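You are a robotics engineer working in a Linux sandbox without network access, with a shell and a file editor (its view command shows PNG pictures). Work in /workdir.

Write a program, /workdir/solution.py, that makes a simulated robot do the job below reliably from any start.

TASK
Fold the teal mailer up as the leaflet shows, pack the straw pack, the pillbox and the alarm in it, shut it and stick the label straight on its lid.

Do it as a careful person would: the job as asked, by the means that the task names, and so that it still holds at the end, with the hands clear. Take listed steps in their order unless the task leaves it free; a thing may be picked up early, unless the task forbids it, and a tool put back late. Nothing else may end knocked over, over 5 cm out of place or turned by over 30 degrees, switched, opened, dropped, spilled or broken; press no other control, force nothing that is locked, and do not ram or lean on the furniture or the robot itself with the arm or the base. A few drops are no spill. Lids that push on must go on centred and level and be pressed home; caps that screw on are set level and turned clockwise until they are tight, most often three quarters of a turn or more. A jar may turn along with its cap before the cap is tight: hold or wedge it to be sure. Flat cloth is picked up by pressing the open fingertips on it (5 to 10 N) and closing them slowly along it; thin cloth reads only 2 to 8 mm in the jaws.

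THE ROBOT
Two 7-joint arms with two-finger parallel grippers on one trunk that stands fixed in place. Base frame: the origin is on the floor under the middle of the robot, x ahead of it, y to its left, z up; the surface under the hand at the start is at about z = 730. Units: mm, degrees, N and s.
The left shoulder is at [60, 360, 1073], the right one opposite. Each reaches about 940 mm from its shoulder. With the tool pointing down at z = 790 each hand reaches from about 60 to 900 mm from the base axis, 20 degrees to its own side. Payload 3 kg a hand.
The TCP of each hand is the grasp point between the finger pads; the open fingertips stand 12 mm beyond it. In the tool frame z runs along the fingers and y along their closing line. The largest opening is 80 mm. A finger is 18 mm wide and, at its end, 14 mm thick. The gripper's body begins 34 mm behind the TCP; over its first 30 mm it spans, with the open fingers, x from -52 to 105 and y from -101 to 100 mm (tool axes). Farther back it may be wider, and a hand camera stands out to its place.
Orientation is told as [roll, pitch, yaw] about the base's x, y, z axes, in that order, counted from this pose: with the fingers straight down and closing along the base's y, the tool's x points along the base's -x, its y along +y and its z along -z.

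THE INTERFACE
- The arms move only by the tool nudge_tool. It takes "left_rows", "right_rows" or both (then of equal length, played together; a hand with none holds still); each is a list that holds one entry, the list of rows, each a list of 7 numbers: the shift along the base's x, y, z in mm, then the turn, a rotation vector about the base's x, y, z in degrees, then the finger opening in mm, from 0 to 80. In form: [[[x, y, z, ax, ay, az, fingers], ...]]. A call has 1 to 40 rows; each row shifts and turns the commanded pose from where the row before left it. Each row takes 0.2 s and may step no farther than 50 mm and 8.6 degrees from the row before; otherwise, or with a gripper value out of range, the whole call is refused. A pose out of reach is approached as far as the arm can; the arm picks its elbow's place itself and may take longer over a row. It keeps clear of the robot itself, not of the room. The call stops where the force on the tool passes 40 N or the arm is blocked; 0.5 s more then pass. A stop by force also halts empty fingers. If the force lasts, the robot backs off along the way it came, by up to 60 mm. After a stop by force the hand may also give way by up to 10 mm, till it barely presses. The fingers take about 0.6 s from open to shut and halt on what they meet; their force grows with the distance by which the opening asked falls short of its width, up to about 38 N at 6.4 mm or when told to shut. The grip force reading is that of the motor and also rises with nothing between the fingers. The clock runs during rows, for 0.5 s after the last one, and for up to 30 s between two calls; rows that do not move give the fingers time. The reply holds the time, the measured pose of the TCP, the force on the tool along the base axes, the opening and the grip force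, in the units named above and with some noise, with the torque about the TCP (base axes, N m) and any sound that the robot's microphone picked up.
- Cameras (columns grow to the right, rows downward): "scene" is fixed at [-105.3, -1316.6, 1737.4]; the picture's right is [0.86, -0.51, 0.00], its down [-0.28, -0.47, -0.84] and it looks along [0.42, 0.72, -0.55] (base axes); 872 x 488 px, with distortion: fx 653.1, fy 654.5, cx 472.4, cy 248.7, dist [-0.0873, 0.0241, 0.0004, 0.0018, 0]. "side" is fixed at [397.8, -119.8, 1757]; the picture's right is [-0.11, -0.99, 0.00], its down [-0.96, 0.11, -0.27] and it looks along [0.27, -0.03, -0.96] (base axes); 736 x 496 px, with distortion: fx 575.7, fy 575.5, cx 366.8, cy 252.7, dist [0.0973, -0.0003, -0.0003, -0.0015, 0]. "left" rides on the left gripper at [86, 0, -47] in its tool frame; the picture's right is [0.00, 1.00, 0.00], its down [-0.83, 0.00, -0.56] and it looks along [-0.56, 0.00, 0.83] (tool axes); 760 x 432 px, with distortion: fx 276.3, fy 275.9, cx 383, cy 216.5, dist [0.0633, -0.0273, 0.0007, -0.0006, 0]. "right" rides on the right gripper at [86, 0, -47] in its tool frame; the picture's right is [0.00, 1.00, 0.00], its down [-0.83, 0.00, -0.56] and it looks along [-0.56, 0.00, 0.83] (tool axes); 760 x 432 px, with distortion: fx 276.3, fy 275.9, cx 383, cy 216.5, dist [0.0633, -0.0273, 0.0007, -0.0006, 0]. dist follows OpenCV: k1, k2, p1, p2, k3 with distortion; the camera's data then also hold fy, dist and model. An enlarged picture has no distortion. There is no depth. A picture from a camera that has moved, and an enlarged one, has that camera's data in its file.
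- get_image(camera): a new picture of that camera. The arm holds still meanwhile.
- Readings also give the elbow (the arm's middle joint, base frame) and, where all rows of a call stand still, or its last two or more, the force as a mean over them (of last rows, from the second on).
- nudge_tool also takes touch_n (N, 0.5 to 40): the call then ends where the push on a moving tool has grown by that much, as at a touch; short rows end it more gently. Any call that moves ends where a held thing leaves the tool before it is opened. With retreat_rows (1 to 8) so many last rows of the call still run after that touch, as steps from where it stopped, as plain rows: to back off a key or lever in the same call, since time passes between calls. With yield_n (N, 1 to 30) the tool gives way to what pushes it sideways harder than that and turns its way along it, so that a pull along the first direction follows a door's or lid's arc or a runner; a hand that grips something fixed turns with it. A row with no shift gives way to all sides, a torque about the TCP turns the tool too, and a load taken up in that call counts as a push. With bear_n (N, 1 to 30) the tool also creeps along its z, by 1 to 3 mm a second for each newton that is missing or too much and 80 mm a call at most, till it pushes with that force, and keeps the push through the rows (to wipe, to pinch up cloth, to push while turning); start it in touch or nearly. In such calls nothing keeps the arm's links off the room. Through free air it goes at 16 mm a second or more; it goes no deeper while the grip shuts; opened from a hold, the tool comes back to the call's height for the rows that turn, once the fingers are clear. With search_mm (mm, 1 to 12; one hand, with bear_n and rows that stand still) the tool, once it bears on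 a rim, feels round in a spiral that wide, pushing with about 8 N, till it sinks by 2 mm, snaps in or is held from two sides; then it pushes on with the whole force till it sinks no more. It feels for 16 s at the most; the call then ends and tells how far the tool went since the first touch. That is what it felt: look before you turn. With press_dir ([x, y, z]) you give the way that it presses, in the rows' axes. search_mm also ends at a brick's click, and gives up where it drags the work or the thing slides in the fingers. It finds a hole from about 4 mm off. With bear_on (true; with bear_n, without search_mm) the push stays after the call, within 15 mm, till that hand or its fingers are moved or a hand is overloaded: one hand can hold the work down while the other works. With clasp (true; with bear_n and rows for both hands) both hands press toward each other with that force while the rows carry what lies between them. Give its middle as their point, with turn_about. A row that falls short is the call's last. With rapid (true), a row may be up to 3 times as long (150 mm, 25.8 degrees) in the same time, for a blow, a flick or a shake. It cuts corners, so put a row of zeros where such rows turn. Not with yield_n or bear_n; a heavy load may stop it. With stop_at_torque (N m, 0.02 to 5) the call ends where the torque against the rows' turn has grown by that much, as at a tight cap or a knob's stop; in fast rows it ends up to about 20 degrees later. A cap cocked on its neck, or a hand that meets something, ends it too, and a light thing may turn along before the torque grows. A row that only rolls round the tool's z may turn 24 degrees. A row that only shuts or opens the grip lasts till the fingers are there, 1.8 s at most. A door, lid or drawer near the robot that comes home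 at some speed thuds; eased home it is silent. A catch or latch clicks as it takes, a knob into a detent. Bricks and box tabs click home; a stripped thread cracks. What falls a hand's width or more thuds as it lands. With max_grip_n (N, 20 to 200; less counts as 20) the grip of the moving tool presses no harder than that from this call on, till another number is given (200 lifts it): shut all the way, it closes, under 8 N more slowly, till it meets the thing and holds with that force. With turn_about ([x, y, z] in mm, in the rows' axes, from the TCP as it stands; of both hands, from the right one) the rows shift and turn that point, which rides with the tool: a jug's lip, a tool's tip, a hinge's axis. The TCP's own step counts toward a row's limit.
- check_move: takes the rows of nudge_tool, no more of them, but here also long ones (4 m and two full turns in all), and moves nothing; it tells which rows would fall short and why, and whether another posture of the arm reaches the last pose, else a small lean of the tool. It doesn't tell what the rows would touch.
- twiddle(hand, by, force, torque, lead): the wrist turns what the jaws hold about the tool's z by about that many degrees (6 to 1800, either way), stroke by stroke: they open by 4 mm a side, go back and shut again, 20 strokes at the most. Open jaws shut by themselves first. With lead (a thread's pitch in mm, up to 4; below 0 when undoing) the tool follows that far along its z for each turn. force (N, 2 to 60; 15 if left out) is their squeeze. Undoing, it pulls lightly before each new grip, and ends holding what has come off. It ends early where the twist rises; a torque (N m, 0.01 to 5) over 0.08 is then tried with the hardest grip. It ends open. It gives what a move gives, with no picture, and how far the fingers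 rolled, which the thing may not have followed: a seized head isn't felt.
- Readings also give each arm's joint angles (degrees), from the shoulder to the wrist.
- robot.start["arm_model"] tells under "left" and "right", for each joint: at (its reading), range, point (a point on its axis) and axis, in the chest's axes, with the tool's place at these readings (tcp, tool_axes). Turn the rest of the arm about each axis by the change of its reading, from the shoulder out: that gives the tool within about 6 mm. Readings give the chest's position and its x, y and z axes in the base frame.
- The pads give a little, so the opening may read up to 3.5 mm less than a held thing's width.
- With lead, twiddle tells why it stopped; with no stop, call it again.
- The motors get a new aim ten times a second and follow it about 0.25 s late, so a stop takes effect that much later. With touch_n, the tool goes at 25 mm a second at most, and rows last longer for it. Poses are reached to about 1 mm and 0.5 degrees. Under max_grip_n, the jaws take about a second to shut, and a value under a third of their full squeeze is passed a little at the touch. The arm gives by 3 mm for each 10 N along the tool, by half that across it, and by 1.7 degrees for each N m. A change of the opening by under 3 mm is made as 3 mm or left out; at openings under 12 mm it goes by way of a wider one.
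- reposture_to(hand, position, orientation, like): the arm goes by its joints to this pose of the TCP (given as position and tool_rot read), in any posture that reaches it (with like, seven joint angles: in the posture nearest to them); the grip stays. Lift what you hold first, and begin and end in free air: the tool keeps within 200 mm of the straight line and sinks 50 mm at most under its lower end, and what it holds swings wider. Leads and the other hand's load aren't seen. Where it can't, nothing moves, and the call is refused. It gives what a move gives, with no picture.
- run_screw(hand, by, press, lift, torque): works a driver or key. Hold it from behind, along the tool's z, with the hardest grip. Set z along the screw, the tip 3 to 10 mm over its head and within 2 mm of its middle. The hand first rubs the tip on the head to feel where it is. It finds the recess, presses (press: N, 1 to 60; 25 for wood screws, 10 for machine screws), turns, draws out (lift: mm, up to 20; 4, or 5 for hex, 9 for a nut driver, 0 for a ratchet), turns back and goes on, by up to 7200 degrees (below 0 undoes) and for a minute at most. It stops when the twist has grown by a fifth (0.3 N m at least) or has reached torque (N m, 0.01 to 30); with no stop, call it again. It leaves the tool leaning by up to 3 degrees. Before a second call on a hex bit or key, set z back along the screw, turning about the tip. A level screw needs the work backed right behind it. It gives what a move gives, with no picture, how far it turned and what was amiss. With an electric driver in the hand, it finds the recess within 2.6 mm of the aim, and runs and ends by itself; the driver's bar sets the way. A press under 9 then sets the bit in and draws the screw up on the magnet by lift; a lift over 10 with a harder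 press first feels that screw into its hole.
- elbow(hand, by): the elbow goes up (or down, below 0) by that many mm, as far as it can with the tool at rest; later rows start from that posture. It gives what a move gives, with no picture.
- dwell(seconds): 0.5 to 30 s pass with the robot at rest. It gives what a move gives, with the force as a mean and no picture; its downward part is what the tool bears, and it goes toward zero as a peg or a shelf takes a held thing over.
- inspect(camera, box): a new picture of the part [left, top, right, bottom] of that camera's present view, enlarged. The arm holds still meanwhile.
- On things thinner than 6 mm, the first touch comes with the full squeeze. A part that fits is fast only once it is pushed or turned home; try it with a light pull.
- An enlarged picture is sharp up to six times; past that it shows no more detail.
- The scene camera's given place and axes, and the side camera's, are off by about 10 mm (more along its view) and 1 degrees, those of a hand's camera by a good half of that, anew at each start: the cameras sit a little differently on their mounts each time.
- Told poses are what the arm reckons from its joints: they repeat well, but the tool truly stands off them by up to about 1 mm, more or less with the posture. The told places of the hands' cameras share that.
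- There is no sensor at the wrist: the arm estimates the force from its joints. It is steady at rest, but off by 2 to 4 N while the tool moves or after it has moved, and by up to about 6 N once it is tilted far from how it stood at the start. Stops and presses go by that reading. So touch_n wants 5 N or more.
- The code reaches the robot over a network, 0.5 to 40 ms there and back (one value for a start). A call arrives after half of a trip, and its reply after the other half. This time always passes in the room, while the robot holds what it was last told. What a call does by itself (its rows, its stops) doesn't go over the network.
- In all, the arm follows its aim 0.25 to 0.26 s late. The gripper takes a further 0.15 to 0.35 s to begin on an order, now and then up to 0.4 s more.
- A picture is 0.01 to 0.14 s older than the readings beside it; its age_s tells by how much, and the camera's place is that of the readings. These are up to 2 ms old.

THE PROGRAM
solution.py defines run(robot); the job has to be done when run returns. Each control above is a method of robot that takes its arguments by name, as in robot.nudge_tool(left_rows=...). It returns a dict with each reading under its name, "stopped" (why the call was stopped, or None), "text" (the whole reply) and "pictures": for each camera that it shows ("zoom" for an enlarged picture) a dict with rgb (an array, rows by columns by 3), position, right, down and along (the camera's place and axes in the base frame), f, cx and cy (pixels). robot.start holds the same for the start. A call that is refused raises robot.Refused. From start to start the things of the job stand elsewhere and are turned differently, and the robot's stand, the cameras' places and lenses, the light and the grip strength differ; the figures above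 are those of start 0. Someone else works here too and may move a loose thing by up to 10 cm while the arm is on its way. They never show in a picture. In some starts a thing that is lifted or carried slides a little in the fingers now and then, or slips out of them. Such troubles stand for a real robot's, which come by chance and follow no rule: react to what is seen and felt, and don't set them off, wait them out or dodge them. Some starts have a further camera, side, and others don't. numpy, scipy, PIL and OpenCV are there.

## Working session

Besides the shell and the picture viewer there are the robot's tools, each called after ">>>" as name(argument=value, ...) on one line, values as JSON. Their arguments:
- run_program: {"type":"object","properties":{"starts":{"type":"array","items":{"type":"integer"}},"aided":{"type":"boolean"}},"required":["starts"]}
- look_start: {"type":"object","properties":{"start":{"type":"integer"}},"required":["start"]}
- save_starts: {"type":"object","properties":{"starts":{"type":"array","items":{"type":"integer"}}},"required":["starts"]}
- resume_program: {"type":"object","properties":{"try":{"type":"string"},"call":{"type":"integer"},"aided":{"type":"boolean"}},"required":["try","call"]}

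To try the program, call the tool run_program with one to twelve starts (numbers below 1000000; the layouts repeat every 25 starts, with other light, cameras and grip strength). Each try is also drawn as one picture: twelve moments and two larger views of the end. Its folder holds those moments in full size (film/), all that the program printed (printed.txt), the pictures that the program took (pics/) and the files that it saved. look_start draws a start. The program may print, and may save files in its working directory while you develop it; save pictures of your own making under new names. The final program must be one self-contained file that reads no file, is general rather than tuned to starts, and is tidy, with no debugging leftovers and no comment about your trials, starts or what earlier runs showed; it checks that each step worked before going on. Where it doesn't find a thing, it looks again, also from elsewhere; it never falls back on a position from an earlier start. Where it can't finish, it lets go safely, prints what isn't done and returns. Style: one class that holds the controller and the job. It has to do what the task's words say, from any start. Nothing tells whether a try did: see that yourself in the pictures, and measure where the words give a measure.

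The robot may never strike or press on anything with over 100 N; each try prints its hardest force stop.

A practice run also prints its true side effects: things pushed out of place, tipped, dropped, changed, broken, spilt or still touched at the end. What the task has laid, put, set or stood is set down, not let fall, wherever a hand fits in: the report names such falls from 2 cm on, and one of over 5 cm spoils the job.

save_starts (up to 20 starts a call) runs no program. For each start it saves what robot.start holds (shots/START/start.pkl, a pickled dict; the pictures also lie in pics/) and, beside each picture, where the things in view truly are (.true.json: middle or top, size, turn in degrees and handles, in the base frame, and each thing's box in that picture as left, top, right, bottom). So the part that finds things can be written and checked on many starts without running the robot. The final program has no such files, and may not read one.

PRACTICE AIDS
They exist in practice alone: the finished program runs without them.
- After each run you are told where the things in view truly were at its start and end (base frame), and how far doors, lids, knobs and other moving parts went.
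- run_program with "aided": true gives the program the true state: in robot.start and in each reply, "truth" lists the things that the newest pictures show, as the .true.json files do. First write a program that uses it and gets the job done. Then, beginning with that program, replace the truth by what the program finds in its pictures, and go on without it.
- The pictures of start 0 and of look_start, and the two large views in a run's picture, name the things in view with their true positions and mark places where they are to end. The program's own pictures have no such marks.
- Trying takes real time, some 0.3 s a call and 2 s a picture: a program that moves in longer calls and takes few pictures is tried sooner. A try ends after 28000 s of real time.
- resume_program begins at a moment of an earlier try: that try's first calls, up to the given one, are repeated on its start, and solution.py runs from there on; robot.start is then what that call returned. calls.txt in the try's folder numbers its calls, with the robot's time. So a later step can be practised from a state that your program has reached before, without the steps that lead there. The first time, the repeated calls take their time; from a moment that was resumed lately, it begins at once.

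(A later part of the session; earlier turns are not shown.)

```bash
cd /workdir; cat dev/wrap.py dev/L.sh dev/off.py; ls dev runs | head -150
```

```text
import sys,pickle,time,traceback,numpy as np
sys.path.insert(0,'/workdir')
import main; from main import *
np.set_printoptions(precision=1,suppress=True,linewidth=220)
LOG=open('log.txt','w')
def log(*a):
    print(*a,file=LOG); LOG.flush()
class Proxy:
    def __init__(s,robot): s._r=robot; s.n=0; s.truth={}; s.fresh={}; s.start=robot.start; s.Refused=robot.Refused; s.pics=0; s.note(robot.start)
    def note(s,r):
        s.fresh={t['name']:t for t in r.get('truth') or []}; s.truth.update(s.fresh)
    def __getattr__(s,name):
        f=getattr(s._r,name)
        def g(**k):
            s.n+=1; r=f(**k); s.note(r)
            if r.get('stopped'): log('      STOP call',s.n,r['stopped'][:130])
            for key in r:
                if 'out of reach' in key: log('      SHORT call',s.n,key[:5],str(r[key])[:120])
            for l in r['text'].split('\n'):
                if any(w in l for w in('click','thud','crack','sound','heard')): log('      SOUND call',s.n,l[:120])
            return r
        return g
SHORT=lambda n:''.join(w[0] for w in n.split())
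class Dev(MailerJob):
    def true_place(s):
        t=s.robot.truth; m=t.get('teal mailer')
        if not m: return None
        f=s.robot.fresh
        K={'front wall':(0,-51.5),'back wall':(0,51.5),'left outer wall':(-93.3,0),'right outer wall':(93.3,0)}
        K={k:v for k,v in K.items() if 'pivot' in f.get('teal mailer '+k,{})}
        if len(K)<2: return np.array([*m['centre'][:2],m['yaw']],float)
        a=np.array(list(K.values()),float)@[1,1j]; b=np.array([f['teal mailer '+k]['pivot'][:2] for k in K],float)@[1,1j]
        y=np.degrees(np.angle(((b-b.mean())*np.conj(a-a.mean())).sum())); y=m['yaw']+np.clip(wrap(y-m['yaw']),-.5,.5)
        o=b.mean()-a.mean()*np.exp(1j*np.radians(y)); return np.array([o.real,o.imag,y])
    def true_fold(s,fresh=True): return {n[12:]:t['now'] for n,t in (s.robot.fresh if fresh else s.robot.truth).items() if 'now' in t and n.startswith('teal mailer ')}
    def perr(s):
        p=s.true_place()
        if p is None: return ''
        e=offset_to(s.place,p); return np.r_[placed((0,0,-s.place[2]),e[:2]),e[2]]
    def look(s,expected=()):
        s.seen={}; t0=time.process_time()
        try: super().look(expected)
        finally:
            T=s.true_fold(False)
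            log('   look c%d t%.0f'%(s.robot.n,s.reading['t']),s.place,'err',s.perr(),'share %.2f'%s.share,' '.join('%s%s %.0f/%s'%('*'*(n in expected),SHORT(n),s.fold[n],'%.0f'%T[n] if n in T else '?') for n in s.fold if n in s.bent or abs(T.get(n,0)-s.fold[n])>4),'cpu %.0f'%(time.process_time()-t0))
    def picture(s,hand):
        v=super().picture(hand); rec={k:getattr(s,k) for k in('mounts','gains','place','fold','leaflet','stack','things','edge')}
        rec.update(call=s.robot.n,hand=hand,eye=v['told eye'],reading={k:x for k,x in s.reading.items() if k not in('pictures','truth','text')},truth=dict(s.robot.truth),by=[f.name for f in traceback.extract_stack()[-7:-1]])
        pickle.dump(rec,open('views.pkl','ab')); return v
    def fit_mailer(s,*a,**k):
        s.share=super().fit_mailer(*a,**k); return s.share
    def touch_table(s,*h): super().touch_table(*h); log('      felt',{k:round(s.felt[k],1) for k in h},[s.reading[k+'_wrist_force'][2] for k in h])
    def trim_heights(s): log('      z',np.array([s.measured(h)[0][2]-TABLE-TIP-s.felt[h] for h in HANDS]),s.perr()); super().trim_heights()
    def find_thing(s,name,views,about=None):
        p=super().find_thing(name,views,about); t=s.robot.truth.get(name)
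        if len(views)!=2: log('      find',name,len(views),p,'err',None if p is None or not t else offset_to((*t['centre'][:2],t['yaw']),p,360 if name=='label' else 180))
        elif p is not None and t and not near((*t['centre'][:2],t['yaw']),p,20,181): log('      WRONG',name,p,t['centre'])
        return p
    def find_ear(s,ear):
        r=super().find_ear(ear); log('      ear',ear,r,s.true_fold(False).get(ear)); return r
    def find_held(s,name,views,hand,corners):
        r=super().find_held(name,views,hand,corners); t=s.robot.truth.get(name); tcp,axes,_=s.measured(hand)
        log('      held',name,r,t and ((np.array(t['centre'])-tcp)@axes,corners.mean(0),t['yaw'],t['tilt'])); return r
    def status(s,tag,hands=HANDS):
        o,M=frame(s.place); T=s.true_fold(); out=[]
        for h in hands:
            tcp,ax,g=s.measured(h); F=np.array(s.reading[h+'_wrist_force'])@M
            if h==s.holder: out.append('%s F%s'%(h[0],F.round().astype(int)))
            elif tcp[2]<TABLE+TRAVEL-20: out.append('%s%s e%s F%s g%.0f/%.0f'%(h[0],((tcp+TIP*ax[:,2]-o)@M).round().astype(int),((tcp-s.aim[h][0])@M).round().astype(int),F.round().astype(int),g,s.reading[h+'_grasp_force']))
        gap=arm_gap(*[arm_balls(s.arms[h],s.joints(h)) for h in HANDS]); room=min(joint_room(s.arms[h],s.joints(h)) for h in HANDS)
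        log('     ',tag,'c%d'%s.robot.n,*out,s.perr(),' '.join('%s %.0f'%(SHORT(n),v) for n,v in T.items() if abs(v-s.fold.get(n,0))>4),'GAP %.0f'%gap if gap<30 else '','ROOM %.0f'%room if room<6 else '')
    def strokes(s,side,path,*names):
        for n in names: super().strokes(side,path,n); s.status(n)
    def approach(s,side,path): super().approach(side,path); s.status('approach')
    def bear(s,*a,**k): super().bear(*a,**k); s.status('bear')
    def pinch(s,*a): super().pinch(*a); s.status('pinch')
    def feel(s,*a,**k): r=super().feel(*a,**k); s.status('feel'); return r
    def reposture(s,h,goal,q):
        q0=s.joints(h); super().reposture(h,goal,q); m=np.abs(s.joints(h)-q).max(); m>15 and log('      posture',h,q0.round().astype(int),'->',q.round().astype(int),'miss %.0f'%m)
    def choose_places(s): super().choose_places(); log('   plan edge',s.edge,s.left_edge,'leaflet',s.leaflet,'blank',s.place,'wall',s.wall_place,'tray',s.tray_place,'lid',s.lid_place)
    def push_blank(s,goal): log('   push',s.place,'->',goal); super().push_blank(goal); s.status('pushed')
    def set_down(s,name,place,*a): log('   park',name,s.things[name],'->',place); super().set_down(name,place,*a)
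    def packed(s,name):
        r=super().packed(name); t=s.robot.truth.get(name); o,M=frame(s.place); log('   packed',name,r,t and ((np.array(t['centre'])-o)@M,wrap(t['yaw']-s.place[2],180),t['tilt'])); return r
    def label_place(s):
        r=super().label_place(); t=s.robot.truth.get('label'); o,M=frame(s.place); log('   label',r,t and ((np.array(t['centre'])-o)@M,wrap(t['yaw']-s.place[2]),t['tilt'],t['foot_top_z'])); return r
    def attempt(s,action,*a):
        def act():
            try: action()
            except RuntimeError as e:
                log('   INTERRUPTED',str(e)[:100],[f'{f.name}:{f.lineno}' for f in traceback.extract_tb(e.__traceback__)[1:] if 'main' in f.filename]); s.status('at'); raise
        super().attempt(act,*a)
    def steps(s):
        out=[]
        for i,(what,f) in list(enumerate(super().steps()))[s.first:s.last]:
            def g(i=i,what=what,f=f):
                s.save(i); log('STEP',i,what,'call',s.robot.n,'t',s.reading['t'])
                try: f()
                except BaseException as e: log('FAILED',what,repr(e)[:200]); raise
                s.save(i+1)
            out.append((what,g))
        return out
    def save(s,i):
        d={k:v for k,v in s.__dict__.items() if k not in('robot','reading','views')}; d['calls']=s.robot.n; d['truth']=s.robot.truth
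        pickle.dump(d,open('state_%02d.pkl'%i,'wb'))
def go(robot,first=0,last=99,state=None,cls=None):
    p=Proxy(robot); cls=cls or Dev
    if state:
        d=pickle.load(open('/workdir/runs/%s/state_%02d.pkl'%(state,first),'rb')); j=cls.__new__(cls); j.__dict__.update(d); j.robot=p; j.reading=robot.start; p.n=d['calls']; p.truth={**d['truth'],**p.truth}; j.views=[]; j.pinching=j.pinching or {}
    else: j=cls(p)
    j.first,j.last=first,last; t=time.time()
    if last<99: print("(partial run: steps %d..%d only)"%(first,last-1))
    j.run(); log('END call',p.n,'t',j.reading['t'],'real %.0f'%(time.time()-t)); return j
#!/bin/bash
# L.sh run from to  : log lines between STEP from and STEP to
sed -n "/^STEP $2 /,/^STEP $3 /p" /workdir/runs/$1/log.txt | cut -c1-${W:-175} | sed 's/  */ /g; s/\[ /[/g; s/ \]/]/g'
"""Offline views from a run's pictures."""
import sys,pickle,json,glob,os,numpy as np,cv2
sys.path.insert(0,'/workdir')
import main; from main import *
np.set_printoptions(precision=1,suppress=True,linewidth=220)
class Fake:
    Refused=ValueError
    def get_image(s,camera): return {'pictures':{camera:s.shot}}
def job(run,step):
    d=pickle.load(open('/workdir/runs/%s/state_%02d.pkl'%(run,step),'rb')); j=MailerJob.__new__(MailerJob); j.__dict__.update(d); j.robot=Fake(); j.run_name=run; return j
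def shot(path):
    d=json.load(open(path[:-4]+'.json')); d['rgb']=cv2.imread(path)[...,::-1].copy(); return d
def view_old(j,n,jaws=80):
    p=glob.glob('/workdir/runs/%s/pics/%03d_*.png'%(j.run_name,n))[0]; hand=p.split('_')[-1][:-4]; s=shot(p); j.robot.shot=s
    A=np.array([s['right'],s['down'],s['along']]); C=np.array([[0,1,0],[-.829,0,-.559],[-.559,0,.829]]); ax=Rotation.from_matrix(A.T@C).as_matrix(); tcp=np.array(s['position'])-ax@[86,0,-47]
    j.robot_solids=lambda viewer:[tcp+finger_corners(jaws,sg)@ax.T for sg in (1,-1)]
    j.measured=lambda h:(tcp,ax,jaws)
    return j.picture(hand)
def show_colours(v):
    return np.array([c for _,c in PALETTE])[v['colours']]*np.where(v['free'][...,None]>0,1,0.4)
def save(name,ims,cols=2):
    ims=[np.clip(i,0,255).astype(np.uint8) for i in ims]; ims+=[ims[0]*0]*(-len(ims)%cols)
    cv2.imwrite(name,np.vstack([np.hstack(ims[i:i+cols]) for i in range(0,len(ims),cols)])[...,::-1])
def draw(im,v,corners,col=(255,0,255)):
    cv2.polylines(im,[np.round(hull(project(v,corners))*8).astype(np.int32)],True,col,1,cv2.LINE_AA,3); return im
def records(run):
    f=open('/workdir/runs/%s/views.pkl'%run,'rb'); out=[]
    while True:
        try: out.append(pickle.load(f))
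        except EOFError: break
    pics=sorted(p for p in glob.glob('/workdir/runs/%s/pics/*.png'%run) if not p.split('/')[-1].startswith('000') and p.endswith(('left.png','right.png')))
    eyes=[(p,np.array(json.load(open(p[:-4]+'.json'))['position'])) for p in pics]; k=0
    for r in out:
        while np.abs(eyes[k][1]-r['eye']).max()>.06: k+=1
        r['path']=eyes[k][0]; k+=1
    return out
def view(j,r):
    for k in('mounts','gains','place','fold','leaflet','stack','things','edge','reading'): setattr(j,k,pickle.loads(pickle.dumps(r[k])))
    j.robot.shot=shot(r['path']); return j.picture(r['hand'])
def true_fold(r): return {n[12:]:t['now'] for n,t in r['truth'].items() if 'now' in t and n.startswith('teal mailer ')}
def crop(im,v,place,size=260,scale=2):
    c=project(v,placed(place,[[0,10,30]]))[0].astype(int); im=np.pad(im,((size,size),(size,size),(0,0))); h=size//2
    return cv2.resize(im[c[1]+size-h:c[1]+size+h,c[0]+size-h:c[0]+size+h],None,fx=scale,fy=scale,interpolation=cv2.INTER_CUBIC)
dev:
L.sh
__pycache__
arm.py
build.py
dry.py
e1.py
e2.py
ed.py
fake.py
geo.py
lay.py
lib.py
m.png
m2.png
model.py
mont.py
off.py
ortho.png
ortho.py
paths.py
post.py
seq.py
summ.py
t_arm.py
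t_cal.py
t_col.py
t_edge.py
t_feas.py
t_find.py
t_geo.py
t_ik.py
t_lab.py
t_lab2.py
t_leaf.py
t_post.py
t_roll.py
t_trace.py
t_wall.py
t_wing.py
t_x.py
t_y.py
t_z.py
tile.py
tr.py
wrap.py

runs:
003_start2
004_start2
005_start2
006_start2
007_start2
008_start2
009_start2
010_start2
011_start2
012_start2
013_start2
014_start2
015_start2
016_start6
017_start6
018_start6
019_start6
020_start6
021_start6
022_start6
023_start6
024_start6
025_start6
026_start6
027_start6
028_start6
029_start6
030_start6
031_start6
032_start6
033_start6
034_start6
035_start6
036_start6
037_start6
038_start6
039_start6
040_start6
041_start6
042_start6
043_start6
044_start6
045_start6
046_start6
047_start6
048_start6
049_start6
050_start6
051_start6
052_start6
053_start6
054_start6
055_start6
056_start6
057_start6
058_start6
059_start6
060_start6
061_start100
061_start101
061_start102
061_start103
061_start104
061_start105
061_start110
061_start112
061_start114
061_start116
061_start120
061_start122
062_start125
062_start126
062_start127
062_start128
063_start1
063_start5
063_start7
063_start8
064_start1
065_start1
065_start5
065_start7
065_start8
066_start7
067_start1
067_start5
067_start7
067_start8
068_start7
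069_start1
069_start12
069_start7
069_start8
070_start1
070_start12
070_start16
070_start7
```

```bash
cd /workdir; W=200 dev/L.sh 070_start1 8 10 | head -90
```

```text
STEP 8 roll the right side over call 226 t 523.8
 pinch c234 l F[1 0 0] [-0.1 1.6 -0.1] 
 approach c236 l F[0 -1 1] r[249 -14 26] e[0 1 0] F[-1 -1 2] g0/16 [-0.2 1.5 -0.2] 
 wedge c238 l F[-1 -1 0] r[222 -14 10] e[0 1 0] F[1 -1 1] g0/16 [-0.7 1. -0.1] low 5 
 lift c240 l F[0 0 6] r[156 -21 92] e[0 0 0] F[2 0 3] g0/16 [0.8 1.2 0.1] riw 7 fw 91 rwt 7 row 59 
 over c241 l F[-2 -1 6] r[91 -20 55] e[1 0 1] F[1 -1 4] g80/0 [0.9 1.5 -0.2] rwt 58 row 90 riw 33 fw 91 
 feel c242 l F[-2 -1 6] r[91 -20 55] e[1 0 1] F[0 -2 4] g80/0 [0.9 1.5 -0.2] rwt 60 row 90 riw 32 fw 91 
 down c246 r[83 -22 29] e[1 0 0] F[0 0 1] g44/1 [7.7 1.3 0.8] riw 64 row 88 rwt 75 
 feel c247 r[90 -21 26] e[1 1 1] F[0 1 3] g10/8 [-0.3 2.5 -0.1] riw 110 row 90 rwt 69 
 bear c248 r[90 -21 21] e[0 0 0] F[3 -5 27] g10/5 [-0.3 2.6 0.2] row 90 riw 104 rwt 76 
 SOUND call 250 heard: click
 bear c250 r[88 -20 20] e[0 0 0] F[4 -6 29] g22/0 [-1.3 2.6 0.2] riw 95 row 90 rwt 85 
 leave c252 r[191 -41 120] e[1 0 -10] F[0 -1 0] g36/0 [-0.5 2.5 0.4] rwt 84 row 90 riw 96 
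 look c256 t591 [538.9 -60.1 -89.7] err [-0.1 1.1 -0.3] share 0.94 fw 89/88 bw 88/88 l -2/-3 *row 89/90 *rwt 90/84 *riw 90/96 cpu 1
STEP 9 roll the left side over call 256 t 590.9
 pinch c262 r F[1 -1 0] [-0.2 0.5 -0.5] riw 96 rwt 84 
 approach c264 l[-249 -16 26] e[0 -1 -1] F[0 -1 0] g0/17 r F[0 0 1] [-0.1 0.1 -0.3] riw 96 rwt 84 
 wedge c266 l[-221 -16 10] e[1 -1 0] F[-1 1 1] g0/17 r F[0 1 0] [1.4 0.6 0.1] riw 96 rwt 84 
 lift c268 l[-156 -23 92] e[0 -1 0] F[-1 -1 0] g0/18 r F[1 -1 7] [1. 1.6 -0.6] liw 7 riw 96 lwt 8 rwt 83 low 58 
 over c269 l[-90 -21 54] e[0 -1 1] F[-1 -1 2] g80/0 r F[2 -1 6] [1. 1.6 -0.6] lwt 80 low 90 liw 10 riw 96 rwt 83 
 feel c270 l[-90 -21 55] e[0 -1 1] F[-1 -1 2] g80/0 r F[2 -1 6] [1. 1.6 -0.6] lwt 80 low 90 liw 10 riw 96 rwt 83 
 down c274 l[-82 -23 30] e[0 -1 1] F[0 1 2] g44/0 [-7.3 1.6 -1.3] liw 38 low 89 lwt 98 riw 96 
 feel c275 l[-89 -23 27] e[0 -1 2] F[1 1 4] g19/19 [-4. 3.7 -0.5] liw 81 low 90 lwt 84 riw 96 
 bear c276 l[-89 -23 26] e[0 0 0] F[-3 -4 28] g18/18 [-4. 4.6 -0.1] liw 85 low 90 lwt 81 riw 96 
 bear c278 l[-88 -21 19] e[0 0 0] F[-6 -5 28] g23/3 [-5. 4.6 -0.1] liw 74 low 89 lwt 90 riw 96 
 feel c279 l[-88 -21 19] e[2 1 -6] F[3 1 13] g22/21 [-3. 5.5 -0.1] liw 78 low 89 lwt 88 riw 96 
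 bear c280 l[-87 -21 19] e[0 0 0] F[-2 -1 28] g21/21 [-3. 5.7 0.2] liw 78 low 89 lwt 87 riw 96 
 bear c282 l[-86 -20 19] e[0 0 0] F[-5 -7 28] g22/1 [-2. 7.7 0.7] liw 78 low 89 lwt 87 riw 96 
 feel c283 l[-88 -21 20] e[2 1 -5] F[3 1 14] g21/22 [-2.6 6.7 0.2] liw 80 low 89 lwt 86 riw 96 
 bear c284 l[-88 -21 20] e[0 0 0] F[-1 -1 29] g21/21 [-2.6 6.7 0.2] liw 80 low 89 lwt 86 riw 96 
 bear c286 l[-87 -19 20] e[0 0 0] F[-6 -4 30] g22/1 [-0.6 8.5 0.5] liw 84 low 89 lwt 83 riw 96 
 feel c287 l[-87 -21 20] e[2 1 -5] F[2 5 18] g18/22 [-1.6 7.7 0.1] liw 87 low 89 lwt 81 riw 96 
 bear c288 l[-88 -21 20] e[0 0 0] F[0 2 30] g18/21 [-1.6 7.7 0.2] liw 89 low 89 lwt 80 riw 96 
 bear c290 l[-87 -20 21] e[0 0 0] F[-6 -5 28] g22/0 [-1. 8.7 0.7] liw 93 low 90 lwt 77 riw 96 
 leave c292 l[-192 -41 119] e[-2 -1 -11] F[0 0 1] g36/0 [-7.2 0.4 -4.5] lwt 53 liw 55 low 52 
 look c296 t688 [538.4 -52.9 -94.2] err [0.1 0.6 0.2] share 0.71 fw 91/90 bw 88/89 l -0/-2 rwt 90/83 riw 90/96 *low 53/52 *lwt 77/53 *liw 88/55 cpu 1
 posture right [-40 1 51 131 15 47 -89] -> [14 1 -3 131 16 47 -90] miss 32
 pinch c304 r F[0 0 2] [0.1 0.2 0.] riw 96 rwt 83 
 approach c306 l[-119 -24 57] e[0 -1 0] F[-1 0 1] g80/0 r F[1 0 2] [0.1 -0.3 -0.1] lwt 57 liw 59 riw 96 rwt 83 
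 over c307 l[-66 -24 60] e[-1 0 0] F[-1 1 0] g80/0 r F[1 -1 0] [0.3 0.1 0.3] liw 54 lwt 53 low 78 riw 96 rwt 83 
 feel c308 l[-66 -24 60] e[-1 0 0] F[-1 1 0] g80/0 r F[1 -1 0] [0. 0.1 0.2] liw 54 lwt 53 low 78 riw 96 rwt 83 
 STOP call 312 stopped in row 10 (left hand): the held thing left the tool; the commanded pose is now the measured one
 down c313 l[-81 -22 30] e[1 0 1] F[-1 1 2] g46/10 [31.8 6.6 1.7] lfe 86 liw 77 lwt 36 
 feel c314 l[-89 -22 25] e[0 0 0] F[-1 0 1] g41/19 [24.8 6.7 1.7] lfe 88 low 66 liw 117 lwt -1 
 INTERRUPTED the inner wall does not come down ['in_place:1889', 'roll:1990']
 at c314 l[-89 -22 25] e[0 0 0] F[-1 0 1] g41/19 [24.8 6.7 1.7] lfe 88 low 66 liw 117 lwt -1 
 look c320 t732 [546.9 -65.8 -89.9] err [0.2 0.1 -0.1] share 0.71 fw 91/90 bw 88/89 l -1/-2 rwt 90/83 riw 90/96 lfe 92/88 *low 53/52 *lwt 80/30 *liw 112/63 cpu 1
 pinch c324 r F[0 -1 0] [1.1 0.5 -0.2] riw 96 rwt 83 lfe 88 
 approach c326 l[-120 -25 58] e[-1 -1 1] F[0 -1 2] g80/0 r F[1 0 1] [1.2 -0.1 -0.1] lwt 40 liw 77 lfe 88 low 48 riw 96 rwt 83 
 over c327 l[-66 -24 61] e[-1 -1 1] F[-1 -1 0] g80/0 r F[1 -1 1] [1.2 0.2 -0.1] liw 62 lwt 30 low 78 riw 96 rwt 83 
 feel c328 l[-66 -24 61] e[-1 -1 1] F[-1 -1 0] g80/0 r F[1 -1 1] [1.2 0.2 -0.1] liw 62 lwt 30 low 78 riw 96 rwt 83 
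 down c332 l[-82 -23 31] e[-1 -1 2] F[0 1 4] g46/9 [32.3 6.6 2.7] lfe 87 liw 80 lwt 32 
 feel c333 l[-90 -23 26] e[-1 -1 1] F[1 0 1] g45/19 [25.6 6.8 2.5] lfe 88 low 64 liw 101 lwt 16 
 INTERRUPTED the inner wall does not come down ['in_place:1889', 'roll:1990']
 at c333 l[-90 -23 26] e[-1 -1 1] F[1 0 1] g45/19 [25.6 6.8 2.5] lfe 88 low 64 liw 101 lwt 16 
 look c339 t769 [554.7 -96.7 -87.3] err [0.3 0.2 0.3] share 0.86 fw 91/90 bw 88/89 l -2/-2 rwt 90/83 riw 90/96 lfe 92/88 *low 45/43 *lwt 3/30 *liw 88/62 cpu 1
 pinch c345 l[-40 -54 36] e[0 0 -1] F[-1 1 0] g3/22 [0.4 0.7 0.7] lfe 88 liw 62 lwt 30 riw 96 
 look c352 t789 [538.9 -59.5 -89.6] err [0.5 0.1 -0.4] share 0.90 fw 90/90 bw 88/89 l -1/-2 rwt 90/83 riw 90/96 lfe 92/88 low 45/43 lwt 3/30 liw 88/62 cpu 1
 pinch c358 r F[0 0 1] [1. 0.5 0.1] riw 97 rwt 83 lfe 88 
 approach c360 l[-125 -24 52] e[0 0 0] F[-1 0 1] g80/0 r F[0 -2 0] [0.9 -0.1 0.2] liw 62 lwt 30 lfe 88 riw 97 rwt 83 
 over c361 l[-65 -24 60] e[0 -1 1] F[-1 1 2] g80/0 r F[1 -1 0] [0.9 -0.1 0.2] liw 62 lwt 29 low 79 riw 97 rwt 83 
 feel c362 l[-65 -24 60] e[0 -1 1] F[-1 1 1] g80/1 r F[1 -1 1] [0.9 -0.1 0.2] liw 62 lwt 29 low 79 riw 97 rwt 83 
 down c366 l[-81 -22 31] e[1 0 2] F[-1 0 5] g46/7 [34.6 5.3 2.4] lfe 87 low 55 liw 76 lwt 36 
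 feel c367 l[-88 -22 27] e[1 -1 1] F[1 -1 2] g45/19 [27.9 5. 2.4] lfe 88 low 64 liw 93 lwt 24 
 INTERRUPTED the inner wall does not come down ['in_place:1889', 'roll:1990']
 at c367 l[-88 -22 27] e[1 -1 1] F[1 -1 2] g45/19 [27.9 5. 2.4] lfe 88 low 64 liw 93 lwt 24 
 look c373 t829 [544.9 -90.3 -87.7] err [0.7 0. -0.3] share 0.74 fw 91/91 bw 89/89 l -1/-2 rwt 90/83 riw 90/97 lfe 92/88 *low 45/44 *lwt 48/30 *liw 88/62 cpu 1
FAILED roll the left side over RuntimeError('no success in 4 tries')
END call 374 t 831.8 real 977
```

```bash
cd /workdir; W=200 dev/L.sh 069_start8 8 10 | head -60; W=200 dev/L.sh 067_start5 8 10 | head -60
```

```text
STEP 8 roll the right side over call 186 t 445.6
 pinch c196 l F[0 0 1] [-1.1 0.9 -0.] lfe 92 fw 84 lbe 73 
 approach c198 l F[-1 -1 0] r[249 -15 26] e[0 0 -1] F[2 2 0] g0/27 [-1.1 1. 0.1] lfe 92 fw 84 lbe 73 
 wedge c200 l F[-1 -1 -1] r[221 -15 10] e[-1 0 0] F[-1 2 -1] g0/27 [-2.5 0.2 -0.] lfe 92 fw 85 low 5 lbe 73 
 lift c202 l F[0 0 6] r[157 -22 92] e[1 0 1] F[2 0 -2] g0/28 [-1.3 1.7 0.4] riw 7 lfe 92 fw 90 rwt 8 row 58 lbe 73 rbe 89 
 over c203 l F[-2 -1 6] r[91 -21 55] e[1 -1 1] F[-1 3 3] g80/0 [-1.2 1.4 0.1] rwt 61 row 90 lfe 92 riw 29 fw 91 lbe 73 
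 feel c204 l F[-2 -2 8] r[91 -21 55] e[1 -1 1] F[-2 3 2] g80/0 [-1.2 1.4 0.1] rwt 62 row 90 lfe 92 riw 29 fw 91 lbe 73 
 down c208 r[82 -22 29] e[1 0 0] F[-1 2 1] g44/1 [6.9 1. 1.3] riw 58 row 88 rwt 80 rbe 89 fw 85 lfe 91 
 feel c209 r[90 -22 26] e[1 0 1] F[0 1 2] g9/8 [-0.9 2.6 0.2] riw 111 row 90 rwt 69 rbe 90 fw 84 
 SOUND call 210 heard: click
 bear c210 r[90 -21 19] e[0 0 0] F[6 -4 30] g10/9 [-1.3 3.3 0.1] row 90 riw 96 rwt 85 rbe 89 fw 88 
 bear c212 r[88 -21 19] e[0 0 0] F[5 -3 29] g20/0 [-2. 3.5 0.2] riw 88 row 90 rwt 91 rbe 90 fw 88 bw 88 
 leave c214 r[191 -41 118] e[1 -1 -12] F[0 1 -2] g36/0 [-1.5 3.7 0.5] rwt 91 row 90 riw 88 rbe 89 fw 88 
 look c218 t516 [562.8 0.6 -94.2] err [0.7 -0.8 0.2] share 0.94 fw 88/88 bw 88/88 l -2/-2 rfe 93/89 rbe 95/89 *row 89/90 *rwt 90/91 *riw 90/88 lfe 101/91 lbe 89/72 cpu 1
STEP 9 roll the left side over call 218 t 515.5
 pinch c228 r F[-1 2 0] [-0. -0.4 0.2] lfe 91 
 approach c230 l[-249 -16 26] e[0 -1 0] F[0 1 0] g0/28 r F[-3 2 0] [-0.3 -0.6 0.1] 
 wedge c232 l[-222 -15 10] e[0 0 0] F[0 -1 0] g0/28 r F[2 2 -2] [1.4 -0.2 0.2] 
 lift c234 l[-157 -22 92] e[-1 0 0] F[-1 -1 0] g0/29 r F[1 -1 4] [0.5 1.3 -0.3] liw 8 lwt 12 low 54 
 over c235 l[-91 -21 54] e[-1 -1 1] F[-1 0 0] g80/0 r F[1 1 3] [0.5 0.7 0.1] lwt 80 lfe 91 low 90 liw 10 
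 feel c236 l[-91 -21 55] e[-1 -1 1] F[-1 0 1] g80/0 r F[0 0 4] [0.5 0.7 0.1] lwt 80 lfe 91 low 90 liw 10 
 down c240 l[-83 -22 30] e[-1 -1 1] F[-1 -1 2] g44/1 [-8.8 0.1 -1.] lfe 90 liw 39 low 89 lwt 98 
 feel c241 l[-90 -23 27] e[-1 -1 2] F[-1 -1 4] g9/11 [-0.1 1.7 0.2] lfe 90 liw 110 low 90 lwt 70 
 SOUND call 242 heard: click
 bear c242 l[-89 -22 19] e[0 0 0] F[-3 -2 29] g10/8 [0.8 2.3 0.1] lfe 90 low 90 liw 89 lwt 92 
 bear c244 l[-88 -21 20] e[0 0 0] F[-4 -5 27] g20/0 [0.8 2.9 -0.1] lfe 90 liw 87 low 90 lwt 92 
 leave c246 l[-190 -41 119] e[0 -1 -11] F[0 0 0] g36/0 [1.3 2.5 -0.] lwt 92 lfe 89 low 90 liw 87 
 look c250 t584 [565.7 -0.7 -94.1] err [0.2 0.3 0.1] share 0.93 fw 91/90 bw 89/89 l -1/-2 lfe 100/89 lbe 88/89 *low 89/90 *lwt 90/92 *liw 90/87 cpu 1
STEP 10 fold the tuck flap call 250 t 583.9
STEP 8 roll the right side over call 189 t 461.1
 pinch c196 l F[0 -3 -1] [0.6 1.1 0.5] fw 84 rfe 94 
 approach c198 l F[0 -2 -2] r[248 -15 27] e[0 0 0] F[1 1 2] g0/23 [0.1 1. 0.5] fw 84 rfe 94 
 wedge c200 l F[1 -1 -1] r[222 -14 10] e[1 1 0] F[0 1 1] g0/23 [-0.9 0.7 0.2] fw 84 low 5 rfe 93 
 lift c202 l F[0 0 4] r[156 -21 93] e[0 0 1] F[1 0 1] g0/24 [0.3 1.6 0.4] riw 7 fw 91 rwt 8 row 58 rfe 93 rbe 89 
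 over c203 l F[0 -1 5] r[91 -19 55] e[1 1 2] F[3 0 4] g80/0 [-0.4 1.6 0.3] rwt 64 rfe 93 row 90 riw 27 fw 91 rbe 91 
 feel c204 l F[-1 -1 5] r[91 -19 55] e[1 1 2] F[3 0 3] g80/0 [-0.4 1.6 0.3] rwt 64 rfe 93 row 90 riw 27 fw 91 rbe 91 
 down c208 r[83 -22 29] e[1 0 0] F[0 1 2] g44/1 [10.1 1.2 1.9] rfe 93 riw 61 row 90 rwt 77 rbe 90 fw 83 
 feel c209 r[90 -21 26] e[1 1 1] F[0 0 2] g9/5 [0.7 3.3 0.5] rfe 90 riw 110 row 90 rwt 70 rbe 90 fw 83 
 SOUND call 210 heard: click
 bear c210 r[89 -21 20] e[0 0 0] F[7 -3 28] g10/6 [-0.3 4.1 0.2] rfe 90 row 90 riw 92 rwt 88 rbe 89 fw 88 
 bear c212 r[88 -19 20] e[0 0 0] F[6 -8 30] g20/0 [-0.6 4.2 0.7] rfe 90 riw 88 row 90 rwt 92 rbe 90 fw 88 bw 88 
 leave c214 r[191 -41 118] e[1 -1 -12] F[0 1 1] g36/0 [-0.3 4.3 0.5] rwt 91 rfe 89 row 90 riw 88 rbe 89 fw 88 
 look c218 t524 [543.3 63.4 -88.6] err [1.4 1.6 -0.4] share 0.84 fw 89/88 bw 87/88 l -1/-3 rfe 98/89 rbe 96/89 *row 89/90 *rwt 90/91 *riw 90/88 lfe 89/90 lbe 89/87 cpu 1
STEP 9 roll the left side over call 218 t 524.4
 pinch c226 r F[1 0 1] [0.9 -0.8 0.1] 
 approach c228 l[-249 -15 26] e[-1 0 0] F[1 -2 1] g0/24 r F[0 0 1] [1.1 -0.9 0.1] 
 wedge c230 l[-222 -15 10] e[0 0 0] F[0 -2 0] g0/23 r F[0 0 1] [2.9 -0.9 0.2] 
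 lift c232 l[-156 -21 93] e[0 1 1] F[-1 -1 1] g0/24 r F[2 1 4] [1.4 0.5 -0.1] liw 7 lwt 8 low 57 
 over c233 l[-91 -19 55] e[-1 1 1] F[-1 -2 1] g80/0 r F[0 2 4] [0.9 0.1 0.1] lwt 79 low 90 liw 10 
 feel c234 l[-91 -20 55] e[0 1 1] F[-1 -2 1] g80/0 r F[2 1 6] [0.9 0.1 0.1] lwt 79 low 90 liw 10 
 down c238 l[-83 -21 30] e[-1 1 1] F[-2 -2 1] g44/1 [-7.9 -0.7 -1.2] liw 38 low 89 lwt 98 
 feel c239 l[-89 -21 27] e[0 1 2] F[0 0 3] g17/21 [-3.1 2.2 0.1] liw 87 low 90 lwt 80 
 bear c240 l[-89 -20 26] e[0 0 0] F[-4 -5 29] g17/20 [-3.1 2.2 0.1] liw 91 low 90 lwt 77 
 bear c242 l[-88 -20 21] e[0 0 0] F[-2 -5 30] g22/0 [0.9 3.1 0.1] liw 108 low 90 lwt 71 
 feel c243 l[-88 -21 22] e[1 1 -3] F[-1 -1 19] g10/16 [1.8 2. 0.6] low 90 liw 109 lwt 70 
 bear c244 l[-88 -21 22] e[0 0 0] F[-1 -1 29] g10/15 [1.9 2.2 0.2] low 90 liw 109 lwt 70 
 SOUND call 246 heard: click
 bear c246 l[-86 -20 19] e[0 0 0] F[-5 -7 31] g22/0 [1.9 2.2 0.2] liw 87 low 90 lwt 92 
 leave c248 l[-191 -42 119] e[-1 -1 -11] F[1 -1 -1] g36/0 [1.4 1.6 -0.4] lwt 92 low 90 liw 87 
 look c252 t599 [544. 63.6 -88.4] err [1.6 0.9 -0.6] share 0.92 fw 91/90 bw 88/89 l -1/-3 lfe 84/90 lbe 89/89 *low 90/90 *lwt 90/92 *liw 90/87 cpu 1
STEP 10 fold the tuck flap call 252 t 599.0
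```

```bash
cd /workdir; W=230 dev/L.sh 070_start7 0 4 | head -70
```

```text
STEP 0 find the things call 0 t 0.0
 find straw pack 8 [591.8 172.2 79.] err [-1.2 -0.8 0.]
 find pillbox 8 [712.8 294.5 107.5] err [-2.2 -1.5 1.5]
 find alarm 8 [524.2 282.5 0.] err [-0.8 -1.5 1.]
 find label 8 [632. -444. -120.] err [1. -2. 0.]
STEP 1 make room call 13 t 13.6
 plan edge 332.0 536.0 leaflet [830. -56. -98.] blank [450.8 -75.9 -93.9] wall [402. -60. -90.] tray [540 0 -90] lid [480 0 -90]
 look c16 t40 [450.3 -75.3 -93.8] err [-0.3 1.2 -0.2] share 1.00 cpu 1
 find alarm 1 [522.8 283. -1.] err [-2.2 -1. 0.]
 find alarm 1 [521. 283.5 178.5] err [-4. -0.5 -0.5]
 feel c23 l[-363 47 7] e[0 0 -1] F[0 -1 -1] g58/0 [-0.3 0.7 -0.2] 
 feel c25 l[-363 47 19] e[-1 0 -1] F[-1 -2 -1] g39/31 [-0.3 0.7 -0.2] 
 park alarm [521. 283.5 -1.5] -> [442. 361. 270.]
 feel c27 l[-435 -37 14] e[0 0 -1] F[0 0 -1] g39/31 [-0.2 1.2 -0.2] 
 feel c28 l[-435 -37 7] e[-1 0 -1] F[0 0 -2] g39/31 [-0.2 1.2 -0.2] 
 look c33 t70 [451. -75.3 -93.9] err [-0.4 0.5 -0.1] share 0.99 cpu 1
 find straw pack 1 [592.2 173.5 79.5] err [-0.8 0.5 0.5]
 find straw pack 1 [593. 173.5 80.] err [0. 0.5 1.]
 feel c40 l[-258 125 8] e[0 0 0] F[0 1 0] g54/0 [-0.1 0.5 -0.1] 
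 feel c42 l[-258 125 19] e[0 0 -1] F[0 1 -1] g34/31 [-0.1 0.5 -0.1] 
 park straw pack [593. 173.5 80.] -> [592. 436. 0.]
 feel c44 l[-520 105 14] e[0 0 -1] F[-1 1 0] g34/30 [-0.3 0.7 -0.3] 
 feel c45 l[-520 105 8] e[0 0 0] F[-1 2 0] g34/31 [-0.3 0.7 -0.3] 
 look c50 t100 [450.8 -75.3 -93.9] err [-0.4 0.7 -0.1] share 1.00 cpu 1
STEP 2 raise the front wall call 50 t 100.5
 push [450.8 -75.3 -93.9] -> [402. -60. -90.]
 felt {'left': np.float64(-0.0), 'right': np.float64(-0.1)} [5.7, 6.6]
 z [2. 2.] [-0.5 0.6 -0.2]
 z [1.5 1.3] [-0.5 0.6 -0.2]
 pushed c59 l[-152 -73 2] e[1 0 0] F[-1 1 -1] g0/22 r[154 72 2] e[1 -1 0] F[-1 1 1] g0/24 [1.1 4.5 -1.5] 
 look c64 t123 [406. -60.9 -91.2] err [0.1 0.5 -0.3] share 1.00 cpu 1
 posture right [30 1 -19 131 17 47 -90] -> [-21 1 32 131 15 47 -89] miss 22
 feel c72 r F[-2 0 6] [-0. 0.4 -0.1] 
 bear c73 r F[2 -5 25] [-0. 0.4 -0.1] 
 approach c75 l[-58 -88 21] e[0 0 0] F[-2 1 -1] g80/0 r F[2 -5 26] [0.1 0.5 -0.2] 
 touch c76 l[-59 -73 7] e[-1 0 0] F[-2 1 -1] g80/0 r F[2 -5 25] [0.1 0.7 0.] 
 STOP call 77 stopped in row 23 (right hand): the force on the tool passed its limit at 40 N (the readings are from after the stop); the command
 INTERRUPTED stopped in row 23 (right hand): the force on the tool passed its limit at 40 N (the readings are fro ['action:1917', 'crease:1902', 'follow_path:1896', 'strokes:1075', 'work:1071', 'move:1060']
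 at c77 l[-59 -55 50] e[0 0 0] F[-2 -1 -1] g64/2 r F[0 2 6] [-0.2 11.5 -3.3] fw 36 
 look c83 t163 [417.9 -60.1 -94.6] err [-0.1 0.1 -0.4] share 1.00 *fw 20/19 cpu 1
 feel c89 r F[1 -1 7] [0.2 0.5 -0.6] 
 bear c90 r F[4 -6 23] [0.2 0.7 -0.2] 
 approach c92 l[-58 -89 20] e[0 -1 0] F[-1 0 -1] g80/0 r F[3 -6 23] [0.1 0.6 -0.1] 
 touch c93 l[-58 -73 7] e[0 0 0] F[-1 0 0] g80/0 r F[4 -5 23] [0.1 0.6 -0.1] 
 lift c94 l[-58 -55 51] e[0 -21 -3] F[-1 -4 -1] g31/2 r F[2 -2 24] [-0.5 4.6 -1.2] fw 65 
 SHORT call 95 left row 2 (row 2: the arm would meet the other arm; short by 3.0 mm and 0.0 degrees)
 INTERRUPTED left hand out of reach, approached as far as the arm can ['action:1917', 'crease:1902', 'follow_path:1896', 'strokes:1075', 'work:1071', 'move:1060']
 at c95 l[-58 -54 51] e[0 0 0] F[0 -2 -2] g31/2 r F[2 -2 24] [-0.7 4.5 -1.3] fw 65 
 SHORT call 96 left row 1 (row 1: the arm would meet the other arm; short by 23.0 mm and 0.0 degrees)
 feel c97 l[-104 -58 91] e[-1 0 0] F[-2 0 -1] g30/0 r F[1 -2 25] [-1. 5. -1.6] fw 33 
 feel c98 l[-103 -57 90] e[-1 1 0] F[-2 0 0] g30/0 r F[-1 0 0] [3. 3.4 -1.] fw 33 
 look c103 t202 [420.5 -63.4 -95.4] err [0. 0.5 -0.2] share 0.99 *fw 33/33 cpu 1
 feel c108 r F[0 -2 7] [-0.1 0.6 -0.5] 
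 bear c109 r F[2 -6 24] [-0.1 0.6 -0.5] 
 approach c111 l[-59 -88 21] e[-1 0 0] F[-2 0 0] g80/0 r F[1 -6 23] [-0.2 0.4 -0.2] 
 touch c112 l[-58 -74 6] e[0 0 -1] F[-1 0 0] g80/0 r F[2 -6 23] [-0.2 0.4 -0.2] 
 lift c113 l[-58 -53 51] e[0 -19 -3] F[-1 -3 0] g31/2 r F[1 -3 23] [-0.4 2.4 -0.8] fw 69 
 SHORT call 114 left row 2 (row 2: the arm would meet the other arm; short by 3.0 mm and 0.0 degrees)
 INTERRUPTED left hand out of reach, approached as far as the arm can ['action:1917', 'crease:1902', 'follow_path:1896', 'strokes:1075', 'work:1071', 'move:1060']
 at c114 l[-58 -52 50] e[0 0 0] F[-1 -3 0] g31/1 r F[1 -3 23] [-0.4 2.4 -0.8] fw 70 
 SHORT call 115 left row 1 (row 1: the arm would meet the other arm; short by 23.0 mm and 0.0 degrees)
 feel c116 l[-103 -56 91] e[0 0 0] F[-1 1 -1] g30/0 r F[-1 -3 23] [-1. 3.4 -1.4] fw 37 
 feel c117 l[-103 -55 90] e[0 1 0] F[-2 1 -1] g30/0 r F[-2 1 1] [2.8 2.8 -0.8] fw 37 
 look c122 t237 [423.1 -66.1 -95.8] err [0.4 -0.1 -0.3] share 0.97 *fw 37/37 cpu 1
 feel c127 r F[0 -1 8] [0.3 -0.1 -0.3] 
 bear c128 r F[3 -6 25] [0.3 -0.1 -0.3] 
 approach c130 l[-58 -88 21] e[0 0 1] F[-2 -1 0] g80/0 r F[2 -6 26] [0.4 -0.1 -0.3] 
 touch c131 l[-58 -73 7] e[0 0 0] F[-1 0 -1] g80/0 r F[2 -6 25] [0.4 -0.1 -0.3] 
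 lift c132 l[-57 -54 51] e[1 -20 -3] F[-2 -2 0] g31/2 r F[1 -3 23] [0.4 2. -0.9] fw 69 
 SHORT call 133 left row 1 (row 1: the arm would meet the other arm; short by 3.0 mm and 0.0 degrees)
```

```bash
cd /workdir; for r in 067_start7 069_start12 069_start7 070_start12 070_start1 069_start8; do echo == $r; W=200 dev/L.sh $r 2 3 | grep -v "^ z \|felt\|find\|posture" | tail -16; done
```

```text
== 067_start7
 touch c99 l[-59 -74 6] e[-1 0 -1] F[-1 1 0] g80/0 r F[3 -5 24] [-1.1 0.4 0.1] 
 STOP call 100 stopped in row 22 (right hand): the force on the tool passed its limit at 40 N (the readings are from after the stop); the command
 INTERRUPTED stopped in row 22 (right hand): the force on the tool passed its limit at 40 N (the readings are fro ['action:1853', 'crease:1838', 'follow_path:1832', 'strokes:1055', 'work:1051', 'mov
 at c100 l[-60 -55 50] e[0 0 0] F[-2 -1 -1] g63/1 r F[-1 2 2] [-2. 13.3 -3.7] fw 32 
 look c106 t178 [421.4 -59.8 -95.5] err [-0.8 0.1 0.2] share 0.99 *fw 22/19 cpu 1
 bear c113 r F[2 -4 24] [-0.7 0.1 0.1] 
 approach c115 l[-58 -88 20] e[0 -1 -1] F[-2 -1 0] g80/0 r F[2 -3 24] [-0.8 0.3 0.2] 
 touch c116 l[-58 -74 6] e[0 0 0] F[-1 0 0] g80/0 r F[2 -3 24] [-0.8 0.6 -0.] 
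 STOP call 117 stopped in row 20 (right hand): the force on the tool passed its limit at 40 N (the readings are from after the stop); the command
 INTERRUPTED stopped in row 20 (right hand): the force on the tool passed its limit at 40 N (the readings are fro ['action:1853', 'crease:1838', 'follow_path:1832', 'strokes:1055', 'work:1051', 'mov
 at c117 l[-59 -59 44] e[0 0 0] F[-2 -1 -1] g74/0 r F[-2 3 5] [-1.2 7.5 -2.] fw 28 
 SHORT call 118 left row 1 (row 1: the arm would meet the other arm; short by 18.0 mm and 0.0 degrees)
 look c118 t202 [421.4 -59.8 -95.5] err [-2. 18.5 -6.3] share 0.99 *fw 85/39 cpu 0
FAILED raise the front wall RuntimeError('left hand out of reach, approached as far as the arm can')
 SHORT call 119 left row 1 (row 1: the arm would meet the other arm; short by 22.0 mm and 0.0 degrees)
END call 119 t 203.2 real 269
== 069_start12
 feel c239 l[-105 -49 93] e[0 0 -1] F[-1 0 0] g30/0 r F[0 1 -1] [5.2 1.9 -0.5] fw 38 
 look c244 t421 [467. -24.8 -91.3] err [0.2 -1. 0.1] share 1.00 *fw 37/38 cpu 1
 feel c249 r F[2 -3 9] [0.1 -0.6 0.] 
 bear c250 r F[4 -8 23] [0.1 -0.6 0.] 
 approach c252 l[-57 -89 20] e[1 -1 -1] F[-1 1 1] g80/0 r F[1 -7 24] [0.2 -0.8 0.1] 
 touch c253 l[-58 -75 6] e[0 -2 -1] F[0 -1 -1] g80/0 r F[2 -6 23] [0.2 -0.8 0.1] 
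 lift c254 l[-58 -54 52] e[0 -20 -2] F[-1 -2 -2] g30/1 r F[3 -4 25] [-0.1 0.5 -0.2] fw 71 
 SHORT call 255 left row 1 (row 1: the arm would meet the other arm; short by 3.0 mm and 0.0 degrees)
 INTERRUPTED left hand out of reach, approached as far as the arm can ['action:1882', 'crease:1867', 'follow_path:1861', 'strokes:1062', 'work:1058', 'move:1047']
 at c255 l[-58 -54 52] e[0 0 0] F[-1 -2 -2] g30/1 r F[3 -4 25] [-0.1 0.7 -0.5] fw 71 
 SHORT call 256 left row 1 (row 1: the arm would meet the other arm; short by 22.0 mm and 0.0 degrees)
 feel c257 l[-103 -54 92] e[0 0 0] F[0 -1 0] g30/0 r F[2 -2 23] [-0.4 1.7 -0.7] fw 38 
 feel c258 l[-103 -54 92] e[0 1 0] F[1 -1 0] g30/0 r F[0 2 0] [4.1 0.6 -0.8] fw 38 
 look c263 t458 [468.7 -28.6 -91.9] err [0.4 -1.2 -0.2] share 1.00 *fw 38/38 cpu 1
FAILED raise the front wall RuntimeError('no success in 4 tries')
END call 264 t 459.2 real 457
== 069_start7
STEP 2 raise the front wall call 57 t 108.6
 push [450.6 -75.4 -93.9] -> [402. -60. -90.]
 pushed c66 l[-153 -73 3] e[0 1 1] F[-1 1 0] g0/23 r[154 75 3] e[1 1 0] F[-2 2 2] g0/24 [0.1 7.5 -1.5] 
 look c71 t131 [408.6 -60.7 -91.4] err [-0.8 0.9 -0.1] share 1.00 cpu 1
 feel c79 r F[1 1 8] [-0.8 0.9 -0.1] 
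 bear c80 r F[3 -4 25] [-0.8 0.9 -0.1] 
 approach c82 l[-58 -88 20] e[0 0 -1] F[-1 0 0] g80/0 r F[2 -4 26] [-0.8 0.9 -0.1] 
 touch c83 l[-58 -74 6] e[0 -1 -1] F[-1 1 0] g80/0 r F[3 -3 24] [-0.8 0.9 -0.1] 
 lift c84 l[-58 -37 53] e[-1 0 0] F[-2 -2 1] g30/2 r F[1 3 24] [-1.9 6.9 -2.] fw 81 
 bend c85 l[-58 5 31] e[0 -1 3] F[-3 -4 10] g30/2 r F[1 3 25] [-1.9 6.9 -2.] rfe -10 fw 140 lfe -10 
 leave c87 l[-59 -52 100] e[-1 0 -1] F[-1 0 0] g30/0 r F[1 4 24] [-1.9 6.9 -2.] fw 84 
 look c92 t189 [414.9 -59.4 -93.1] err [-0.5 0.6 -0.3] share 0.99 *fw 84/84 cpu 1
STEP 3 raise the back wall call 92 t 188.8
== 070_start12
 bear c100 r F[5 -6 24] [0.4 -0.2 -0.4] 
 approach c102 l[-59 -86 19] e[-1 1 -2] F[0 1 1] g80/0 r F[5 -6 24] [-0. -0.1 -0.3] 
 touch c103 l[-58 -73 5] e[0 0 -1] F[0 -1 0] g80/0 r F[5 -5 24] [-0.2 0.1 -0.2] 
 lift c104 l[-58 -37 52] e[0 0 -1] F[1 -4 2] g31/2 r F[2 1 25] [-0.8 3.7 -1.2] fw 85 
 bend c105 l[-57 5 31] e[1 -1 3] F[-3 -7 13] g31/3 r F[2 1 25] [-0.8 3.7 -1.2] rfe -18 lfe -18 fw 144 
 leave c107 l[-58 -51 99] e[0 1 -2] F[1 1 0] g30/0 r F[2 1 25] [-0.8 3.7 -1.2] rfe -11 fw 86 lfe -11 
 look c112 t237 [453.7 -59.2 -88.5] err [0.3 -0.7 -0.3] share 0.76 *fw -60/86 rfe 0/-11 lfe 0/-11 cpu 1
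 feel c117 r F[1 0 6] [0. -0.1 -0.2] rfe -11 fw 86 
 bear c118 r F[5 -6 25] [-0.3 -0.1 -0.2] rfe -11 fw 86 
 approach c120 l[-58 -89 21] e[0 -1 0] F[1 1 1] g80/0 r F[1 -5 24] [-0.2 0.1 -0.3] lfe -11 fw 82 rfe -11 
 touch c121 l[-56 -74 8] e[1 -1 2] F[-2 0 5] g80/0 r F[2 -5 24] [-0.2 0.1 -0.3] lfe -11 fw 90 rfe -11 
 lift c122 l[-57 -38 53] e[1 -1 0] F[0 0 1] g30/0 r F[2 -5 25] [-0.2 0.1 -0.3] fw 90 lfe -11 rfe -11 
 bend c123 l[-57 4 31] e[1 -3 2] F[-3 -6 10] g31/2 r F[2 -3 23] [-0.2 0.6 -0.3] rfe -24 lfe -24 fw 146 
 leave c125 l[-57 -54 100] e[1 -2 -1] F[1 1 0] g30/0 r F[3 -3 24] [-0.2 1.1 -0.3] rfe -13 lfe -13 fw 88 
 look c130 t289 [455.3 -58.2 -88.5] err [0.8 -0.8 -0.5] share 0.86 *fw 87/88 rfe 0/-13 lfe 0/-13 cpu 1
STEP 3 raise the back wall call 130 t 288.8
== 070_start1
STEP 2 raise the front wall call 16 t 41.5
 push [586.1 12.2 -77.2] -> [450. 0. -90.]
 pushed c28 l[-153 -74 2] e[0 0 0] F[0 1 0] g0/18 r[153 73 3] e[0 0 0] F[-2 0 -1] g0/15 [-0. 6.2 -1.2] 
 look c33 t72 [455.3 0.8 -91.3] err [0.8 0.7 0.1] share 1.00 cpu 1
 feel c42 r F[1 0 7] [0.7 1.1 0.] 
 bear c43 r F[4 -5 26] [0.7 1.1 0.] 
 approach c45 l[-58 -89 22] e[0 -1 1] F[0 0 2] g80/0 r F[2 -4 26] [0.8 1.2 -0.1] 
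 touch c46 l[-58 -75 7] e[0 -1 0] F[0 -1 2] g80/0 r F[2 -3 24] [0.8 1.2 -0.1] 
 lift c47 l[-58 -39 54] e[0 -2 0] F[-1 -4 2] g30/1 r F[1 1 24] [0.1 6.2 -1.4] fw 82 
 bend c48 l[-58 4 32] e[0 -2 4] F[0 -3 11] g30/1 r F[0 1 24] [0.1 6.1 -1.4] rfe -9 lfe -9 fw 140 
 leave c50 l[-58 -54 101] e[0 -2 0] F[-1 0 0] g30/0 r F[0 1 24] [0.1 6.2 -1.4] fw 84 
 look c55 t130 [460.5 1. -92.7] err [0.9 1.1 -0.] share 0.96 *fw 84/84 cpu 1
STEP 3 raise the back wall call 55 t 130.4
== 069_start8
STEP 2 raise the front wall call 16 t 42.8
 push [584.9 -21.7 -127.1] -> [508. -20. -80.]
 pushed c28 l[-152 73 2] e[1 0 0] F[-1 0 0] g0/28 r[153 -74 2] e[0 0 0] F[-1 1 0] g0/27 [2.1 0.3 -1.] 
 look c33 t75 [508.2 -21.8 -80.9] err [0.2 0.2 -0.1] share 0.88 cpu 1
 feel c40 r F[0 0 4] [0.5 0.2 -0.1] 
 bear c41 r F[2 -8 24] [0.2 0.6 -0.3] 
 approach c43 l[-58 -89 20] e[0 -1 0] F[1 -1 0] g80/0 r F[2 -7 24] [0.3 0.5 -0.1] 
 touch c44 l[-57 -74 6] e[1 -1 -1] F[-1 0 -1] g80/0 r F[2 -7 23] [0.3 0.5 -0.1] 
 lift c45 l[-56 -38 53] e[2 -1 0] F[0 -3 0] g30/1 r F[3 0 24] [0.4 5.8 -1.6] fw 83 
 bend c46 l[-56 5 32] e[2 -2 4] F[-2 -5 11] g30/2 r F[2 1 23] [0.4 5.8 -1.6] rfe -11 fw 141 lfe -11 
 leave c48 l[-57 -54 101] e[1 -2 -1] F[-1 -1 0] g30/0 r F[3 0 25] [0.4 5.8 -1.6] rfe -5 fw 84 lfe -5 
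 look c53 t129 [513.6 -20.7 -82.5] err [0.7 -0. 0.1] share 0.90 *fw 85/84 rfe 0/-5 lfe 0/-5 cpu 1
STEP 3 raise the back wall call 53 t 129.3
```

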